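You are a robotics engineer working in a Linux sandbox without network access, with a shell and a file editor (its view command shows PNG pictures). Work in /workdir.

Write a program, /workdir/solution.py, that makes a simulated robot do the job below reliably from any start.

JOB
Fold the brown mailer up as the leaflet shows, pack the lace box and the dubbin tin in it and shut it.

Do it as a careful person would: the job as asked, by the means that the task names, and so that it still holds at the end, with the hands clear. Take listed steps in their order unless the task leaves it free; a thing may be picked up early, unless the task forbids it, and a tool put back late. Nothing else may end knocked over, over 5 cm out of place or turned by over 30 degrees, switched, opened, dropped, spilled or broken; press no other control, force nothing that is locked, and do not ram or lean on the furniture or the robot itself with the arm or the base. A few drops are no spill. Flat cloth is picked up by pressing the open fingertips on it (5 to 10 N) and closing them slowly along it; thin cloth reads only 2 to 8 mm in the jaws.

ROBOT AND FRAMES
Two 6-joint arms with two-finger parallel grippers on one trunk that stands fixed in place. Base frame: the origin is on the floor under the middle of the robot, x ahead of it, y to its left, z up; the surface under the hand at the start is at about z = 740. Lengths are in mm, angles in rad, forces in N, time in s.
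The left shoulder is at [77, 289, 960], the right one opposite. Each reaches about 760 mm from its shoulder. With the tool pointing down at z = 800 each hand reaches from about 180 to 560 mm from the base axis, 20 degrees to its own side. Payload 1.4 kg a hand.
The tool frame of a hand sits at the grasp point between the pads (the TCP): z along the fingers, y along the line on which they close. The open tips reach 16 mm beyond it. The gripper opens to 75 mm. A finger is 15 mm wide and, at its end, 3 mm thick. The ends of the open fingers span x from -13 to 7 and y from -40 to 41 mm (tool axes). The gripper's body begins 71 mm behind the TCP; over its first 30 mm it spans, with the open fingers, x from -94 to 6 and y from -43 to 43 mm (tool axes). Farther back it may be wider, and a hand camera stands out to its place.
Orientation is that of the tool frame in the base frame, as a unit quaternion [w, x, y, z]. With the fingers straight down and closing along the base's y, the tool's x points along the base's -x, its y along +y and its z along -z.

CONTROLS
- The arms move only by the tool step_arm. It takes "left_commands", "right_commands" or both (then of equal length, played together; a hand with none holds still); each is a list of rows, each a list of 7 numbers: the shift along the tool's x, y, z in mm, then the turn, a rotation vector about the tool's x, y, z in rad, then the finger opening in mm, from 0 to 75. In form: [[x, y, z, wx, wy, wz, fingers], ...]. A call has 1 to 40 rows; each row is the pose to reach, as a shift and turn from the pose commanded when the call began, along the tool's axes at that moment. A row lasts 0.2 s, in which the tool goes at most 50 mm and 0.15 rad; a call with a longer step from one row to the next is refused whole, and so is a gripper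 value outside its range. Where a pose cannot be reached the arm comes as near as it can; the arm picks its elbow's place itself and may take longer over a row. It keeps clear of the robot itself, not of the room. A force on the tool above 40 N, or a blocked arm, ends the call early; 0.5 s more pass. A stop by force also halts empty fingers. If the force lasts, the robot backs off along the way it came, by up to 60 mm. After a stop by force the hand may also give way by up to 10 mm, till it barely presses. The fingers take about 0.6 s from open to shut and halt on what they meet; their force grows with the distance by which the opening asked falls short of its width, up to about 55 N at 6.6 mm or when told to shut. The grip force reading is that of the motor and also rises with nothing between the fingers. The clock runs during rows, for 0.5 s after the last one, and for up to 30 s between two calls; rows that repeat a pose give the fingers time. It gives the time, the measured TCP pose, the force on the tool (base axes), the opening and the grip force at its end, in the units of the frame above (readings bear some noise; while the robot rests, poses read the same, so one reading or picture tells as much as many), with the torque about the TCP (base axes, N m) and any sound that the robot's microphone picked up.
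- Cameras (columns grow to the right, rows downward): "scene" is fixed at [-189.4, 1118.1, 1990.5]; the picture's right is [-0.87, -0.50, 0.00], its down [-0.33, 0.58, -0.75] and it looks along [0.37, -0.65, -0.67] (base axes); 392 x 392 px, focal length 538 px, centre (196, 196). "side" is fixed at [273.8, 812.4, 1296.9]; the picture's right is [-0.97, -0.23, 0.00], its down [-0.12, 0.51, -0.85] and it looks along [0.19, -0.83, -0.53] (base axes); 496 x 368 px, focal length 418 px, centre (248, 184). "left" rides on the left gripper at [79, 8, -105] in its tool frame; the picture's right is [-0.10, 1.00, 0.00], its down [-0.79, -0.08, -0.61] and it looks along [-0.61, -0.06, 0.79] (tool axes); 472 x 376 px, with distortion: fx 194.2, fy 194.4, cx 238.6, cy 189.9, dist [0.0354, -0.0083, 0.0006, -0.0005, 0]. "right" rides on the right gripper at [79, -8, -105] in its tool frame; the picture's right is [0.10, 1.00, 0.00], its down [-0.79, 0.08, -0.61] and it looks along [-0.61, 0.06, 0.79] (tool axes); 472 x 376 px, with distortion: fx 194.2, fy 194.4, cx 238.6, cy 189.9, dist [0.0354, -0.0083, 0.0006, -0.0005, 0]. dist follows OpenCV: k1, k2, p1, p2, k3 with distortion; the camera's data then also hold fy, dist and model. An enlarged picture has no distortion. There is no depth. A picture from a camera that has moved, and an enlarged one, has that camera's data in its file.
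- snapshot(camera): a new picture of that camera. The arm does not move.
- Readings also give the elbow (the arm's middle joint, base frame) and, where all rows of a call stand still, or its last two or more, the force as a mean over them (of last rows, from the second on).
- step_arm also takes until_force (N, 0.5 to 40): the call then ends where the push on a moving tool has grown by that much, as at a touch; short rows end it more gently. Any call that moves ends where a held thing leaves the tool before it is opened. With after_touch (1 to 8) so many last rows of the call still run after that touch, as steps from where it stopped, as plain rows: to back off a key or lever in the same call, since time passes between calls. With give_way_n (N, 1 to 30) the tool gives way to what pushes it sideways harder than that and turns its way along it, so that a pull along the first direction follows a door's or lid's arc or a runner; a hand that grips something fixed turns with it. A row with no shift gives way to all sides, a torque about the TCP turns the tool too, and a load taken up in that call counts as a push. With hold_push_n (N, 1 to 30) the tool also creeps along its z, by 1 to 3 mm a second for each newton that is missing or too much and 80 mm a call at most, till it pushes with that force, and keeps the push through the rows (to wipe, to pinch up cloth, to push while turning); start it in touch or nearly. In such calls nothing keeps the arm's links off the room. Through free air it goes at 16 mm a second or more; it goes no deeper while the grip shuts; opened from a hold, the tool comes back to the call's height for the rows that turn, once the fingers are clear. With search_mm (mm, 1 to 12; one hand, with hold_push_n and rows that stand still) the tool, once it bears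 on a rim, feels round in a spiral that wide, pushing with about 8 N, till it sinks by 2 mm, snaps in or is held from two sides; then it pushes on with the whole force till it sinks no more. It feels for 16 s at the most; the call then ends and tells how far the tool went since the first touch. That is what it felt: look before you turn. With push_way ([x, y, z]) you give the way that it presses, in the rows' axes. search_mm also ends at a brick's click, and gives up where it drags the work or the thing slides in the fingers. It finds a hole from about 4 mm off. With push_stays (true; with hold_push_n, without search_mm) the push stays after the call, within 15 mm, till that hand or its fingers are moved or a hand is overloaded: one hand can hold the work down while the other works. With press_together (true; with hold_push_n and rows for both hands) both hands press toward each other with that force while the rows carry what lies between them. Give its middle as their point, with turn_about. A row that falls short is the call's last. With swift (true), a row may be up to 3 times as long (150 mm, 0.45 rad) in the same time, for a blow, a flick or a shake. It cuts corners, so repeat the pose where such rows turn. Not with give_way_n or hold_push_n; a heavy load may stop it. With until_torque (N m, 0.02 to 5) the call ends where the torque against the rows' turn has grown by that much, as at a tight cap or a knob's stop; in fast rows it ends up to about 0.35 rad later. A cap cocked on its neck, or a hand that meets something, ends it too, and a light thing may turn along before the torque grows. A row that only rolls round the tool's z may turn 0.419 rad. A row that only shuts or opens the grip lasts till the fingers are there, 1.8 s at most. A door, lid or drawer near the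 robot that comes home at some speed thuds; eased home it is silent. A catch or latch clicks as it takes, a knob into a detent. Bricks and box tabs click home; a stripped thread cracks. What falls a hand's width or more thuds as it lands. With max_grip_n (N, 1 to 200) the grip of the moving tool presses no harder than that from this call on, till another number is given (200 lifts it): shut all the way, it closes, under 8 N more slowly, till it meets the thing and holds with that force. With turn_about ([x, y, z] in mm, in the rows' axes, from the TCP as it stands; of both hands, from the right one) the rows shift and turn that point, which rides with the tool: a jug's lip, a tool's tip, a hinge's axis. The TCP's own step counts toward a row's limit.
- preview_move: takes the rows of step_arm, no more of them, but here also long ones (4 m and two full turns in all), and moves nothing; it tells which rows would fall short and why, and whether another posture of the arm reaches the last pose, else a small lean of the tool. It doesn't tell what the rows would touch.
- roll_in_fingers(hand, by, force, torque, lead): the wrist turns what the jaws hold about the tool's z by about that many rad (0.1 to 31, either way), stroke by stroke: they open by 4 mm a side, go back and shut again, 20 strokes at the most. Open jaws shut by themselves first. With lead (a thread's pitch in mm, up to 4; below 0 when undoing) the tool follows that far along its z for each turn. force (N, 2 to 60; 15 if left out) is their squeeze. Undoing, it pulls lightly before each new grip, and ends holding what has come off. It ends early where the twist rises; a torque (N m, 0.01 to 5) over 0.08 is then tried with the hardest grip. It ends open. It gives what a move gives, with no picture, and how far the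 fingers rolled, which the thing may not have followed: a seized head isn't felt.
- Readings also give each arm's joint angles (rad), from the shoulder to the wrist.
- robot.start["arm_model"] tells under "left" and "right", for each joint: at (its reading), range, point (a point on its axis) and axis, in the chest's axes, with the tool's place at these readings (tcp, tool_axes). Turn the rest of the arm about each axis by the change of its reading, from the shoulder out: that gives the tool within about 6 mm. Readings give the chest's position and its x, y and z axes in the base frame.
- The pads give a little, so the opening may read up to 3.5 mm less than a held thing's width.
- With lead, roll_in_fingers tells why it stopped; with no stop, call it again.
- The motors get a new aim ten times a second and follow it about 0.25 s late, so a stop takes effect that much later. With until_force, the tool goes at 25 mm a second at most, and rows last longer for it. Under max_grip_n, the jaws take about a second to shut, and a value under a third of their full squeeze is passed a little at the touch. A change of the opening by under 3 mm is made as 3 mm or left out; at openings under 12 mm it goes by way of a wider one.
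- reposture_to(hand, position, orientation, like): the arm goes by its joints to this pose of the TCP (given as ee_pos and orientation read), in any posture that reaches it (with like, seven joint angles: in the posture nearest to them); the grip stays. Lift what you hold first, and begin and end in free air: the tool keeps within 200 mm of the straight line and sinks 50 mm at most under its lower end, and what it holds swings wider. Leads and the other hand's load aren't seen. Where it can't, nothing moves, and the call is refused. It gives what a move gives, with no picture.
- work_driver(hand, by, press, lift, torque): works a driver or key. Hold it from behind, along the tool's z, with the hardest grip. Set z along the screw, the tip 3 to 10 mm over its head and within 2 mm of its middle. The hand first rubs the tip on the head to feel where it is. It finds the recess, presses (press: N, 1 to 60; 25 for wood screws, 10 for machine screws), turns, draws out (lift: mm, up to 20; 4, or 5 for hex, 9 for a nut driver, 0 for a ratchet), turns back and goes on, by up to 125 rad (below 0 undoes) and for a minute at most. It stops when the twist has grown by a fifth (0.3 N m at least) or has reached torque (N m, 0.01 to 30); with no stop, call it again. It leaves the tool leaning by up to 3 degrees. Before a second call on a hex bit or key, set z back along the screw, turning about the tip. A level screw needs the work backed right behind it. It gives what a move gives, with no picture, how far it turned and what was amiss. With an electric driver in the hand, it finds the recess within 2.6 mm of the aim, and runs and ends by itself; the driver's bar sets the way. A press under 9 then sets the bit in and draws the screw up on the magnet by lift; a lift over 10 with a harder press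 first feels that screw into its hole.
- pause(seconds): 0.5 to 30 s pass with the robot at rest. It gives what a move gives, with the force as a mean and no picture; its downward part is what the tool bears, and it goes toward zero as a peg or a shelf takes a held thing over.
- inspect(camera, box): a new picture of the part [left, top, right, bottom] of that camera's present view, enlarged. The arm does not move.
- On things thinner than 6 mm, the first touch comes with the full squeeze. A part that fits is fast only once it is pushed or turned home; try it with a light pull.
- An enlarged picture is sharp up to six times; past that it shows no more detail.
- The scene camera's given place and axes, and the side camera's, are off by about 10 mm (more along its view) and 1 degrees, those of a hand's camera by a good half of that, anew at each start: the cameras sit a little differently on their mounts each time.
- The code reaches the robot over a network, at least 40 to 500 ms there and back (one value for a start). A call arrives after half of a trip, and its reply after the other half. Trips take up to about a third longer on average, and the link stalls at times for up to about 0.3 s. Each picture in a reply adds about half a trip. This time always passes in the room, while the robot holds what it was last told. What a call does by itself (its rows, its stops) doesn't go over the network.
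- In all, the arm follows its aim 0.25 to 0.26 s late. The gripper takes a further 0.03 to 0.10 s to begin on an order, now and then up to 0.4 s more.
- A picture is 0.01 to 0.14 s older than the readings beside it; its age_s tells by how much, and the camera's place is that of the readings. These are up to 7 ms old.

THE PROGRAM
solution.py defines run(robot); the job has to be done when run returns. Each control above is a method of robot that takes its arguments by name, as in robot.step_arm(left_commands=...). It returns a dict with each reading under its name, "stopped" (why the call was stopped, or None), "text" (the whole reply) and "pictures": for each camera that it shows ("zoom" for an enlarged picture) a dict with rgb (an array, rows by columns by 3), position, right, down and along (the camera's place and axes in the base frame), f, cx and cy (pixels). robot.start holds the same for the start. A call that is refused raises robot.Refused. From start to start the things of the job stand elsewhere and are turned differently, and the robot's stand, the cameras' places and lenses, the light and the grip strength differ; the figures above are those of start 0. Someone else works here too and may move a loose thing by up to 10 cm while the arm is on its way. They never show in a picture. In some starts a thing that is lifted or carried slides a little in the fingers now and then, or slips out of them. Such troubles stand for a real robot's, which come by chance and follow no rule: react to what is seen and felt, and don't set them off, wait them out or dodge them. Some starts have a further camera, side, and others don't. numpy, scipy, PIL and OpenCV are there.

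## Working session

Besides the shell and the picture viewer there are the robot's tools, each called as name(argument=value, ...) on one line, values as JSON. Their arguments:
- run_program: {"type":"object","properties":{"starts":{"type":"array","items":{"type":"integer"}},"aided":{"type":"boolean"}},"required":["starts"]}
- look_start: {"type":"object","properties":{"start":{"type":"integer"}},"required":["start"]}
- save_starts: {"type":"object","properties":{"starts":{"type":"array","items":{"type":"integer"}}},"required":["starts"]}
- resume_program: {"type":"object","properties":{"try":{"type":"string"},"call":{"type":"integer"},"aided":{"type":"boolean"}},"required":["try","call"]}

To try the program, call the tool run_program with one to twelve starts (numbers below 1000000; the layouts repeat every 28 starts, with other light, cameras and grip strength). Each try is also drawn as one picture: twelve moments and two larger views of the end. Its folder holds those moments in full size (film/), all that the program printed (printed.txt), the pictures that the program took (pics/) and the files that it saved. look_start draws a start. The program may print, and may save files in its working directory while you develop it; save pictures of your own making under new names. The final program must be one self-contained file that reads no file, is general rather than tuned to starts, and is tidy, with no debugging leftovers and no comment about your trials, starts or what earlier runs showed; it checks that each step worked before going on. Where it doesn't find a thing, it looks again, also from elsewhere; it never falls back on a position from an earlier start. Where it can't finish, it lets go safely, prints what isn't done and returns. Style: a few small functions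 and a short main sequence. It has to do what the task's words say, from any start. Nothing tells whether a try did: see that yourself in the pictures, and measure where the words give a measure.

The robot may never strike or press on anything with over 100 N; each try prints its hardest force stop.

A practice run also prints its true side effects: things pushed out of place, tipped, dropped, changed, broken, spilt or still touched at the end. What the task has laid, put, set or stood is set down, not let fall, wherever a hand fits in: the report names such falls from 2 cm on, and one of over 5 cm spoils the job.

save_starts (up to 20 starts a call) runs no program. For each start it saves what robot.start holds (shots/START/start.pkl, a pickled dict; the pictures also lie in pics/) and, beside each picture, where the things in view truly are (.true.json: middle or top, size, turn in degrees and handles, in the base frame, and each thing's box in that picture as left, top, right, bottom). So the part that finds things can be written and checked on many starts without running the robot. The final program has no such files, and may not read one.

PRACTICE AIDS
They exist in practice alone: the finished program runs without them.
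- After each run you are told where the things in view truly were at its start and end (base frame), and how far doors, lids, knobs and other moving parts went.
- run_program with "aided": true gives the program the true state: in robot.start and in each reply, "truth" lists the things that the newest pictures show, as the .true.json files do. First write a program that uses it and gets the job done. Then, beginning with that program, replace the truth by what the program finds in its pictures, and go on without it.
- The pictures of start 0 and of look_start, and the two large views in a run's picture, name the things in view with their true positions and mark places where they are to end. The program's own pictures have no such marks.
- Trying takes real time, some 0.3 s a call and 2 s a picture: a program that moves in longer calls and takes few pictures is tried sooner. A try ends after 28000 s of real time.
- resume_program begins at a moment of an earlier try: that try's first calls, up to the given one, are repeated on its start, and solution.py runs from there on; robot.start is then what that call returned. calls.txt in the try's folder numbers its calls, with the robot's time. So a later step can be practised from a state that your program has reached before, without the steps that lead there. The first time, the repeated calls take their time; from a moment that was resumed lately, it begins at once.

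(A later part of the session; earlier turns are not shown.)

```bash
cd /workdir; wc -l src/*.py
```

```text
   81 src/a_geom.py
  218 src/b_arm.py
  166 src/c_vis.py
   37 src/d_card.py
  100 src/dev.py
  173 src/e_see.py
  270 src/f_bench.py
  217 src/g_fold.py
  132 src/h_lid.py
  153 src/i_pack.py
  132 src/w_main.py
    5 src/x_all.py
   27 src/x_probe.py
   12 src/x_res.py
 1723 total
```

```bash
cd /workdir; cat src/f_bench.py src/g_fold.py
```

```text
# ---------------------------------------------------------------- working on the mailer

class Bench(Rig):
    """The arms and the mailer. Places are measured from the middle of the mailer's floor, along those of its axes
    that point most nearly to the moving hand's own side (x) and away from the robot (y)."""

    def __init__(self, robot):
        super().__init__(robot)
        self.M, self.angles, self.series, self.seen = on_table([400, 50, 0]), {}, [], []
        self.near = self.far = None

    @property
    def frame(self):
        return self.M @ pose(R=rz(-90 - 90 * round(heading(self.M) / 90)))

    @property
    def lid_hand(self):
        """The hand on whose side the lid lies."""
        return 'left' if abs(heading(self.M)) < 90 else 'right'

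    def spot(self, h, p, tilt, force=(0, 0, 0), pad=0.):
        """The pose that puts the fingertips, or the pad this far outward of their middle, at p, pressing with this force."""
        point = np.array([0, pad * SIDE[h], 0])
        T = self.frame @ hand(h, p, *tilt) @ pose(-point)
        return self.arms[h].pressing(T, self.frame[:3, :3] @ (np.array(force) * [-SIDE[h], 1, 1]), point)

    def where(self, h, pad=0.):
        return apply(inv(self.frame) @ self.at(h), (0, pad * SIDE[h], 0)) * [-SIDE[h], 1, 1]

    def push(self, h):
        """The force with which the hand pushes."""
        return self.force(h) @ self.frame[:3, :3] * [SIDE[h], -1, -1]

    def travel(self, poses, gaps=None):
        """Swings the hands through free air."""
        self.move({h: self.arms[h].swing(self.arms[h].target(), T) for h, T in poses.items()}, gaps, step=45, turn=.14)
        for h in poses:
            if self.arms[h].adrift:
                self.resettle(h)

    def rise(self, heights):
        self.move({h: above(self.at(h), up) for h, up in heights.items()}, step=20)

    def hold(self, h, p, tilt, newtons, height=50, brace=0):
        """Comes down on the card and pins it to the table."""
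        p = np.array([*p, 0.][:3])
        self.travel({h: self.spot(h, p + [0, 0, height], tilt)}, {h: 0})
        self.move({h: self.spot(h, p + [0, 0, 12], tilt)}, step=20)
        for n in np.arange(0, newtons + 10, 3.):
            self.move({h: self.spot(h, p + [0, 0, 3], tilt, (-brace * n / newtons, 0, -n))}, step=4)
            if -self.push(h)[2] > newtons - 2:
                break
        if -self.push(h)[2] < newtons / 3:
            raise Failed('the mailer could not be pinned to the table')

    def lead(self, h, stages, near=3., most=12):
        """Leads the hand through stages (pose, gap), making up for the lag of the soft arm, unless it meets a firm stop."""
        lag = np.zeros(3)
        for T, gap in stages:
            for _ in range(3):
                self.move({h: pose(lag) @ T}, {h: gap}, step=8, turn=.08)
                miss = (T - self.at(h))[:3, 3]
                if norm(self.push(h)) > most:
                    return False
                if norm(miss) < near:
                    break
                lag = np.clip(lag + .7 * miss, -14, 14)
            log(self, f'lead lag{lag}', h)  #dev
        return True

    def views(self, cameras):
        return [(c, self.eye(c)) for c in map(self.look, cameras)]

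    def measure(self, hands, doubt=None, near=600):
        """Updates the mailer's place and the doubted crease angles from the hands' cameras; gives the views."""
        views = self.views(hands)
        self.M, self.angles = fit_mailer(views, self.M, self.angles, doubt or {}, near)
        return views

    def survey(self, doubt=None, out=200):
        """Takes both hands to the sides and measures the mailer from there, anew if it has shifted."""
        for _ in tries(4, 'the mailer is not to be seen in the shape that it should have by now'):
            self.travel({h: self.spot(h, (out, -30, 130), (15,)) for h in SIDE})
            self.seen, before = self.views(SIDE), self.M
            self.M, self.angles = fit_mailer(self.seen, relocate(self.seen, self.M, self.angles), self.angles, doubt or {})
            log(self, f'  survey {self.M[:2, 3]} {heading(self.M):.1f} {[(k, round(self.angles[k])) for k in doubt or {}]} {likeness(self.seen, self.M, self.angles)[1]:.2f}')  #dev
            if norm((self.M - before)[:2, 3]) < 30 and likeness(self.seen, self.M, self.angles)[1] < .25:
                return

    def shows(self, name, *rivals):
        """Whether the last survey shows this panel at its supposed angle rather than at any of the rival ones."""
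        scores = [likeness(self.seen, self.M, {**self.angles, name: a})[0] for a in (self.angles[name], *rivals)]
        print('   shows', name, np.array(scores[1:]) - scores[0])  #dev
        return scores[0] + 100 > max(scores)


def drag(bench, h, at, start, goal, newtons, height=45):
    """Slides a thing under one fingertip; at(place, height, force) gives the fingertip's poses."""
    line = np.linspace(start, goal, int(norm(goal - start) / 10) + 2)
    force = np.array([*(goal - start) / norm(goal - start) * .4, -1]) * newtons
    bench.travel({h: at(start, height)}, {h: 0})
    bench.move({h: [at(start, up) for up in (20, 6)] + [at(start, 0, force * [0, 0, k]) for k in (.1, .5, 1)] + [at(p, 0, force) for p in line] +
                [at(goal, 0, force * k) for k in (1, .6, .2)] + [at(goal, up) for up in (15, height)]}, step=40)


def pin(bench, h, p, up=0., force=(0, 0, 0)):
    """The leaning fingertip over the place p of the table, turned so that the hand stays in reach."""
    swing = SIDE[h] * np.clip((p[0] - 380) * .3, -45, 30)
    return bench.arms[h].pressing(on_table([*p[:2], swing - 90]) @ hand(h, (0, 0, up), 40), np.array(force))


def slide(bench, shift):
    start = apply(bench.M, (0, 20, 0))[:2]
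    h = 'left' if start[1] + shift[1] / 2 > 0 else 'right'
    bench.travel({h: pin(bench, h, start, 45), OTHER[h]: aside(OTHER[h])})
    drag(bench, h, partial(pin, bench, h), start, start + shift, 10)
    bench.M = pose((*shift, 0)) @ bench.M


def best_stroke(M, turn, near, far):
    """The hand and the arc along which it can turn the blank the farthest by pushing one of its edges."""
    best = (0, 0)
    for p, n in zip(*rim(OUTLINE, 8)):
        lever, start = np.sign(turn) * np.cross(n, p)[2], p + 12 * n
        if lever > 90 and cv2.pointPolygonTest(OUTLINE.astype(np.float32), tuple(start[:2]), True) < -11:
            arc = np.array([rz(a) @ M[:3, :3] @ start for a in np.linspace(0, turn + np.sign(turn) * 750 / lever, int(abs(turn) / 3) + 4)])
            x, y, _ = (arc + M[:3, 3]).T
            for h, s in SIDE.items():
                fine = (x > max(190, near + 12)) & (x < min(563, far - 60)) & (np.hypot(x - 60, y - 300 * s) < 560)
                count = np.cumprod(fine & (s * arc[:, 1] > np.interp(abs(arc[:, 0]), (60, 130, 190), (100, 70, 30)))).sum()
                if (count, lever) > best[:2]:
                    best = count, lever, h, arc[:count] + M[:3, 3]
    return best[2:]


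def swivel(bench, turn):
    """Turns the flat blank about one fingertip, which pins its middle, by pushing an edge with the other."""
    h, arc = best_stroke(bench.M, turn, bench.near, bench.far)
    o, middle = OTHER[h], bench.M[:3, 3]

    def at(p, up, force=(0, 0, 0)):
        T = on_table([*p[:2], -90]) @ hand(h, (0, 0, up), 8, np.interp(p[0], (190, 260, 400, 550), (-28, -10, 0, 30)), 35)
        return bench.arms[h].pressing(T, np.array(force))

    pull = np.gradient(arc, axis=0)
    pull = 3 * pull / norm(pull, axis=1)[:, None] - [0, 0, 3]
    pushes = [at(arc[0], up) for up in (25, 10, 2, -3)] + [at(p, -3, f) for p, f in zip(arc[[0, *range(len(arc))]], [(0, 0, -3), *pull])]
    pins = [pin(bench, o, middle, up) for up in (20, 6)] + [pin(bench, o, middle, 0, (0, 0, -n)) for n in np.minimum(7, 1 + 3 * np.arange(len(pushes) - 2))]
    bench.travel({h: at(arc[0], 50), o: pin(bench, o, middle, 40)}, {h: 0, o: 0})
    bench.move({h: pushes + [at(arc[-1], up) for up in (-3, -3, 10, 50)], o: pins + [pins[-1]] + [pin(bench, o, middle, up) for up in (0, 15, 50)]}, step=45)


def lookout(bench, h, out=150):
    """A pose beside the mailer from which the hand's camera sees it."""
    x, y = np.clip(bench.M[:2, 3], [340, -60], [420, 120])
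    return on_table([x, y, -90]) @ hand(h, (out, -30, 130), 15)


def find_blank(bench):
    """Finds the flat blank with the hands' cameras; failing that, from farther off and with the scene camera too."""
    for out, cameras in ((150, SIDE), (280, [*SIDE, 'scene'])):
        bench.travel({h: lookout(bench, h, out) for h in SIDE})
        views = bench.views(cameras)
        M, share = search_blank(views)
        print(f'   blank {share:.2f}', M[:2, 3], heading(M))  #dev
        if share > .45:
            bench.M = fit_mailer(views[:2], M, {}, {})[0] if bench.series else M
            return
    raise Failed('the flat mailer is not to be seen')


VIEWS = [((110, -40, 130), 0, 0, 0), ((60, 10, 90), 35, 0, 0), ((30, -30, 90), 45, 0, 70), ((60, -20, 110), 10, 25, 100),
         ((40, -60, 100), 0, 35, 40), ((90, 0, 80), 20, -15, 20), ((110, 20, 90), 20, 0, -50), ((20, 0, 70), 25, -5, 40)]


def aside(h):
    return pose((320, SIDE[h] * 380, 920), DOWN)


def sight_blank(bench, h):
    """Views of the flat blank from several sides."""
    arm, views = bench.arms[h], []
    middle = on_table([*np.clip(bench.M[:2, 3], [370, -60], [430, 110]), -90])
    for T in (middle @ hand(h, *view) for view in VIEWS):
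        if arm.solve(T)[1] > .08:
            bench.move({h: arm.swing(arm.target(), T)}, step=40, rest=2)
            c = bench.look(h)
            E = bench.eye(c)
            M = search_blank([(c, E)], heading(bench.M) + np.arange(-8, 9, 4))[0]
            fit = (M is not None and fit_outline(c, inv(E) @ M)) or fit_outline(c, inv(E) @ bench.M)
            views += [(c, *fit)] if fit else []
    bench.travel({h: aside(h)})
    return views


def take_bearings(bench):
    """Calibrates the arms and their cameras on the flat blank, and sees how much room the table has."""
    for _ in tries(3, 'the cameras could not be calibrated on the flat mailer'):
        bench.travel({h: aside(h) for h in SIDE}, {h: 75 for h in SIDE})
        left, right = sight_blank(bench, 'left'), sight_blank(bench, 'right')
        if min(len(left), len(right)) >= 3:
            M, misses = calibrate(bench, bench.series + [left + right])
            print('   bearings', len(left), len(right), M[:2, 3], heading(M), misses)  #dev
            if np.mean(misses < 2.5) > .75:
                bench.series.append([view for view, miss in zip(left + right, misses) if miss < 2.5])
                bench.M = M if misses.max() < 2.5 else calibrate(bench, bench.series)[0]
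                bench.near, bench.far = free_stretch([(c, bench.eye(c)) for views in bench.series for c, _, _ in views])
                return
        find_blank(bench)


def lay_out(bench):
    """Brings the flat blank between the hands with its lid to one side, keeping it off the leaflet."""
    s = SIDE[bench.lid_hand]
    for _ in tries(16, 'the flat mailer would not slide into place'):
        turn = wrap(90 - 90 * s - heading(bench.M))
        extent = max((OUTLINE @ rz(heading(bench.M) + a)[0, :2]).max() for a in np.linspace(0, turn, 20))
        shift = [np.clip(bench.far - 18 - extent, 280 if abs(turn) > 20 else 332, 370), -40 * s] - bench.M[:2, 3]
        log(bench, f'lay {shift} {turn:.0f} far {bench.far} near {bench.near}')  #dev
        if norm(shift) > (14 if abs(turn) < 5 else 40) or shift[0] < -15:
            slide(bench, shift)
        elif abs(turn) >= 5:
            swivel(bench, turn)
        else:
            return
        find_blank(bench)


def polar(hinge, r, angle, under=0., y=0.):
    """The point of a flap that is r from its hinge (x, z) and so far under it, and the way in which the flap rises."""
    s, c = np.sin(np.radians(angle)), np.cos(np.radians(angle))
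    return np.array([hinge[0] + r * c + under * s, y, hinge[1] + r * s - under * c]), np.array([-s, 0, c])


def prise(bench, h, hinge, edge, y, lean, push):
    """The pad of the outer finger pushes a flap's edge toward its hinge and carries it up, till it slips off."""
    def at(p, force=(0, 0, 0)):
        return bench.spot(h, p, (lean,), force, 37.5)

    def arc(angle):
        p, up = polar((hinge, low), edge - hinge, angle, y=y)
        return at(p, up * min(4, angle / 4) + np.array([-up[2], 0, up[0]]) * push * (1 - angle / 150))

    bench.travel({h: at((edge + 9, y, 45))}, {h: 75})
    bench.move({h: [at((edge + 9, y, z)) for z in (20, 8, 3, -1, -3)]})
    for z in (-6, -8, -10, -12):
        bench.move({h: at((edge + 9, y, z))}, step=2, rest=1)
        if bench.push(h)[2] < -3:
            break
    low = bench.where(h, 37.5)[2]
    bench.move({h: [at((edge, y, low), (-4, 0, -3)), at((edge, y, low), (-push, 0, -3))]}, step=5)
    log(bench, f'  low {z} {low:.1f}', h, 37.5)  #dev
    for first in (0, 18, 36):
        bench.move({h: [arc(first + angle) for angle in (6, 12, 18)]}, step=3.5)
        p = bench.where(h, 37.5)
        print('   arc', first + 18, p, bench.push(h))  #dev
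        if np.hypot(p[0] - hinge, p[2] - low) < edge - hinge - 12:
            break
    bench.move({h: [at(p + [2, 0, 0]), at((edge + 12, y, p[2] + 5)), at((edge + 20, y, 70))]}, step=15)


def raise_flap(bench, h, name, hinge, edge, y):
    """Creases a flap that lies flat, until the fingertips fit under it."""
    for k in tries(10, f'the {name} flap would not come off the table'):
        bench.travel({h: bench.spot(h, (edge - 25, -10, 85), (40, 20))}, {h: 0})
        bench.angles[name] = 8 * (k > 0)
        bench.measure((h,), {name: 11} if k else {}, 260)
        if bench.angles[name] > (10.5 if k == 1 else 8):
            return
        prise(bench, h, hinge, edge, y, *((8, 24) if k % 2 == 0 else (30, 14)))
# ---------------------------------------------------------------- folding

AXIS = -CARD / 2


def sweep(bench, h, arc, hinge=59, y=0, tilt=(53,), step=12, rest=0):
    """Leads the shut fingertips round a crease; the arc lists radius, angle and the crease's moment in N mm."""
    path = []
    for r, angle, moment in arc:
        p, up = polar((hinge, AXIS), r, angle, np.interp(angle, [0, 30, 100, 140], [0, 4.5, 4.5, 1]), y)
        path.append(bench.spot(h, p, tilt, up * moment / r))
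    bench.move({h: path}, step=step, rest=rest)


def overfold(bench, h, first, y):
    """Folds a wall far past upright, so that it springs back to about upright; tells whether the wall was felt."""
    sweep(bench, h, [(51, angle, 260) for angle in np.linspace(first, 130, 8)], y=y)
    for k in range(16):
        sweep(bench, h, [(52, min(136 + 3.5 * k, 160), 300 + 70 * k)], y=y, step=3)
        x, _, z = bench.where(h)
        if np.degrees(np.arctan2(z - AXIS, x - 59)) > 152.5 or norm(bench.push(h)) > 32:
            break
    felt = norm(bench.push(h)) > 5
    bench.robot.pause(seconds=8)
    note(bench, f'overfold {k}', h)  #dev
    sweep(bench, h, [(49, angle, 0) for angle in (150, 125, 100, 80, 65)], y=y, step=20)
    bench.move({h: [bench.spot(h, (170, y, 35), (50,)), bench.spot(h, (230, y, 60), (40,)), bench.spot(h, (240, y, 120), (30,))]})
    return felt


def crease_ends(bench, lid, front):
    """Lifts the front wall and the tuck off the table; lid and front are the hands on those sides."""
    bench.travel({front: bench.spot(front, (200, -30, 130), (15,))})
    bench.hold(lid, (30, -20), (40,), 26, brace=6)
    raise_flap(bench, front, 'front', 59, 121.7, -30)
    bench.rise({lid: 80})
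    bench.travel({lid: bench.spot(lid, (300, -30, 130), (15,))})
    bench.hold(front, (-152, -10), (48,), 26, 70, 6)
    raise_flap(bench, lid, 'tuck', 236.4, 293.5, 0)
    bench.rise({front: 80})


def fold_back(bench, h):
    """The fingertips go under the tuck and raise lid and back wall as one; then they fold the wall alone,
    while the holding hand turns the lid back and out of the way."""
    o, tilt = OTHER[h], (14,)
    bench.hold(o, (28, 0), tilt, 20, 70)
    bench.travel({h: bench.spot(h, (305, 0, 40), (53,))}, {h: 0})
    bench.move({h: bench.spot(h, (303, 0, -2), (53,))}, step=12)
    sweep(bench, h, [(224, 0, 0), (218, 8, 0), (210, 15, 100), (200, 25, 200), (192, 35, 260)] +
          [(187, angle, 260) for angle in np.linspace(47, 108, 6)], rest=12)
    log(bench, 'pass 1', h)  #dev
    sweep(bench, h, [(190, angle, 0) for angle in (90, 72, 55, 40)], step=25)
    bench.move({h: [bench.spot(h, p, (53,)) for p in ((220, 0, 90), (170, 0, 20), (115, 0, 16))]}, step=20)
    log(bench, 'under', h)  #dev
    felt = overfold(bench, h, 40, 0)
    bench.move({o: [bench.spot(o, p, tilt) for p in ((28, 0, 3), (35, 0, 50), (160, 0, 110))]})
    return felt


def fold_front(bench, h):
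    """The other hand comes over the lid and pins the floor; this one folds the front wall."""
    o, tilt = OTHER[h], (0, np.interp(bench.M[0, 3], (325, 360), (8, 20)))
    bench.travel({o: bench.spot(o, (240, -20, 250), (0, 30)), h: bench.spot(h, (220, -25, 110), (45,))})
    bench.move({o: [bench.spot(o, (10, -20, 250), (0, 30)), bench.spot(o, (10, -10, 60), tilt)]})
    bench.hold(o, (26, -10), tilt, 20, 30)
    log(bench, 'held', o)  #dev
    bench.travel({h: bench.spot(h, (140, -25, 45), (53,))}, {h: 0})
    bench.move({h: [bench.spot(h, p, (53,)) for p in ((132, -25, -2), (112, -25, -1))]}, step=12)
    felt = overfold(bench, h, 22, -25)
    bench.move({o: [bench.spot(o, p, tilt) for p in ((26, -10, 3), (10, -10, 40), (0, -10, 110))]})
    return felt


def square_up(bench):
    """Takes the front wall between the fingers and brings the mailer to the middle, with its lid away from the robot."""
    def grip(y, z):
        return bench.M @ hand(h, (30, y, z), np.interp(bench.M[0, 3], (330, 365), (2, 15)), 0, 90)

    goal = on_table([376, 0, -90])
    for _ in tries(4, 'the mailer could not be set square in front of the robot'):
        if (abs(untwist(inv(goal) @ bench.M))[[0, 1, 5]] < [20, 11, 3.5]).all():
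            return
        h, o = bench.lid_hand, OTHER[bench.lid_hand]
        bench.travel({h: grip(-70, 100), o: bench.spot(o, (300, -30, 160), (20,))}, {h: 45})
        bench.move({h: [grip(-70, 50), grip(-61, 38)]}, step=15, rest=1)
        bench.move({}, {h: 0}, rest=6, max_grip_n=25)
        log(bench, 'pinched', h)  #dev
        held = inv(bench.M) @ bench.arms[h].target()
        bench.move({h: [above(between(bench.M, goal, t), 1) @ held for t in np.linspace(.1, 1, 10)]}, turn=.1, rest=2)
        bench.M = goal
        bench.move({}, {h: 45}, rest=2, max_grip_n=200)
        bench.rise({h: 80})
        bench.survey({'back': 6, 'lid': 6, 'front': 6} if 'left outer' not in bench.angles else {'lid': 6})


@contextmanager
def pinned(bench, h, p=(20, -6), lean=18, brace=6):
    """One hand pins the floor meanwhile; its body also keeps the lid from coming forward."""
    square_up(bench)
    bench.hold(h, p, (lean, 15), 23, 130, brace)
    yield
    x, y, _ = bench.where(h)
    bench.move({h: [bench.spot(h, p, (10, 15)) for p in ((x, y, 3), (x, -15, 40), (x, -30, 135), (x, -50, 170), (200, -40, 170))]})


EAR_WAY = [(175, 114, 25), (126, 111, 14), (138, 82, 11), (138, 60, 11), (130, 42, 16), (118, 30, 21), (102, 24, 23), (84, 24, 20), (68, 28, 18), (57, 36, 18)]
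EAR_TILTS = {-1: [(50, 0, 90)] + [(50, 12, 90)] * 5 + [(50, 5, 90), (48, -3, 86), (46, -9, 80), (45, -12, 78)],
             1: [(54, 6, 35)] * 6 + [(54, 10, 45), (52, 13, 62), (50, 16, 82), (50, 17, 95)]}


def fold_ears(bench, h):
    """One fingertip leads each ear round its crease and far past square, so that it springs back to about square.
    It pushes low and rises as it goes, which keeps the ear from rubbing on the side flap."""
    for s, tilts in EAR_TILTS.items():
        way = [bench.spot(h, (x, s * y, z), tilt, (0, s * (x < 60), 0)) for (x, y, z), tilt in zip(EAR_WAY, tilts)]
        bench.travel({h: bench.spot(h, (190, s * 104, 70), tilts[0])}, {h: 0})
        bench.move({h: way[:5]}, step=12)
        log(bench, f'{s} ear half', h)  #dev
        bench.move({h: way[5:]}, step=12, rest=20)
        note(bench, f'{s} ear', h)  #dev
        bench.move({h: [bench.spot(h, (x, s * y, z), tilts[-2]) for x, y, z in ((76, 29, 25), (104, 30, 45), (130, 25, 85), (180, 10, 120))]}, step=15)
        log(bench, f'{s} ear off', h)  #dev


def square_walls(bench, h):
    """Nudges the front wall and, by a wing of the lid, the back wall until their ears stand on the floor."""
    for way, tilt in (([(170, -90, 110), (72, -88, 48), (72, -59, 46), (72, -88, 48), (170, -90, 110)], (50, 12, 90)),
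                      ([(190, 150, 115), (122, 155, 92), (122, 122, 116), (122, 100, 122), (122, 135, 122), (190, 135, 135)], (50, 15, 0))):
        bench.travel({h: bench.spot(h, way[0], tilt)}, {h: 0})
        bench.move({h: [bench.spot(h, p, tilt) for p in way[1:-2]]}, step=12)
        log(bench, 'nudge', h)  #dev
        bench.move({h: [bench.spot(h, p, tilt) for p in way[-2:]]}, step=12)
        note(bench, 'nudged', h)  #dev


def straddle(bench, h, stages):
    """Leads the inner fingertip through places (x, z, lean, gap, push down) by a side wall, making up for the arm's softness."""
    lag = np.zeros(3)
    for x, z, lean, gap, down in stages:
        goal = np.array([x, -10, z])
        for _ in range(3):
            bench.move({h: bench.spot(h, goal + lag, (lean, 20), (0, 0, -down), -gap / 2)}, {h: gap}, step=8, turn=.08)
            miss = goal - bench.where(h, -bench.gap(h) / 2)
            if norm(miss[::2]) < 2 or norm(bench.push(h)) > 12:
                break
            lag = np.clip(lag + .7 * miss, -12, 12)
        log(bench, f'jaw {x} {z} lag{lag}', h, -gap / 2)  #dev
        if norm(bench.push(h)) > 20:
            return False
    return True


def raise_side(bench, h):
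    """The fingertips go under the flat side flap and stand it up against the ears; the jaws open round its top.
    They push just beyond the narrow top strip, or the last crease would take the whole roll."""
    tilt = (50, 20)
    bench.travel({h: bench.spot(h, (250, -10, 45), tilt)}, {h: 0})
    bench.move({h: bench.spot(h, (242, -10, -2), tilt)}, step=12)
    sweep(bench, h, [(108, angle, 100) for angle in (1, 12, 25, 40)] + [(96, 52, 100), (84, 62, 100)], 98.3, -10, tilt)
    bench.move({h: bench.spot(h, (130, -10, 75), (44, 20), pad=-20)}, {h: 40}, step=12)
    note(bench, 'side up', h, -20)  #dev
    straddle(bench, h, ((112, 77, 40, 40, 0), (98, 77, 40, 40, 0), (89, 76, 40, 40, 2)))


def catch_side(bench, h):
    """The open jaws go round a side flap that is curled already: one finger stands it up, the other comes over its top."""
    way = [bench.spot(h, (x, -10, z), (52, 20), pad=37.5) for x, z in ((205, 50), (195, 2), (148, 2), (140, 20), (124, 36), (106, 44))]
    bench.travel({h: way[0]}, {h: 75})
    bench.move({h: way[1:]}, step=10)
    bench.move({h: bench.spot(h, (84, -10, 76), (55, 18), pad=-18)}, {h: 36}, step=5, rest=3)


def roll_side(bench, h):
    """Rolls the inner wall over the ears with the open jaws and seats it; tells whether the jaws met it."""
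    clicks = bench.clicks + 2
    rolled = straddle(bench, h, ((82, 72, 40, 40, 4), (77, 65, 40, 40, 5), (73, 58, 40, 40, 4), (71, 51, 37, 37, 4),
                                 (71, 43, 28, 34, 4), (73, 34, 15, 30, 3), (72, 26, 6, 33, 1), (70, 19, 0, 36, 0)))
    seated = rolled and seat_tabs(bench, h, clicks)
    bench.rise({h: 70})
    if seated:
        press_home(bench, h, clicks)
    bench.move({h: bench.spot(h, (200, -10, 130), (30, 12))})
    return seated or not rolled


def seat_tabs(bench, h, clicks):
    """Pinches the rolled wall upright, then eases the grip while pushing down, so that the pads stroke its tabs into their slots."""
    def bear(newtons, grip):
        bench.move({h: bench.spot(h, (95, -10, 21), (0, 20), (0, 0, -newtons))}, step=3, rest=3, max_grip_n=grip)
        log(bench, f'grip {grip} {newtons:.0f}', h)  #dev

    bench.move({h: [bench.spot(h, (95, -10, z), (0, 20)) for z in (19, 22)]}, {h: 0}, step=3, rest=6)
    log(bench, 'pinched', h)  #dev
    met, down = bench.gap(h) > 5, 22
    for newtons, grips in ((26, (26, 19)), (33, (34, 28, 22, 16))):
        if met and bench.clicks < clicks:
            bear(down, 200)
            down += np.clip(newtons + bench.push(h)[2], 0, 12)
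            for grip in grips:
                if bench.clicks < clicks:
                    bear(down, grip)
    bench.move({h: bench.spot(h, bench.where(h), (0, 20))}, step=5)
    bench.move({}, {h: 30}, rest=3, max_grip_n=200)
    return met


def press_home(bench, h, clicks):
    """Presses on the rolled wall's top until it is level and so many clicks have been heard."""
    tilt = (50, 12)
    bench.move({h: bench.spot(h, (76, 0, 82), tilt)}, {h: 0})
    for n in (0, 10, 20, 25, 29, 33, 37):
        bench.move({h: bench.spot(h, (76, 0, 61), tilt, (n / 5, 0, -n))}, step=3, rest=1)
        log(bench, f'press {n}', h)  #dev
        if -bench.push(h)[2] > (15 if bench.clicks >= clicks else 28):
            break
    bench.move({h: [bench.spot(h, p, tilt) for p in ((76, 0, 64), (76, 0, 80), (150, 0, 120))]}, step=12)
```

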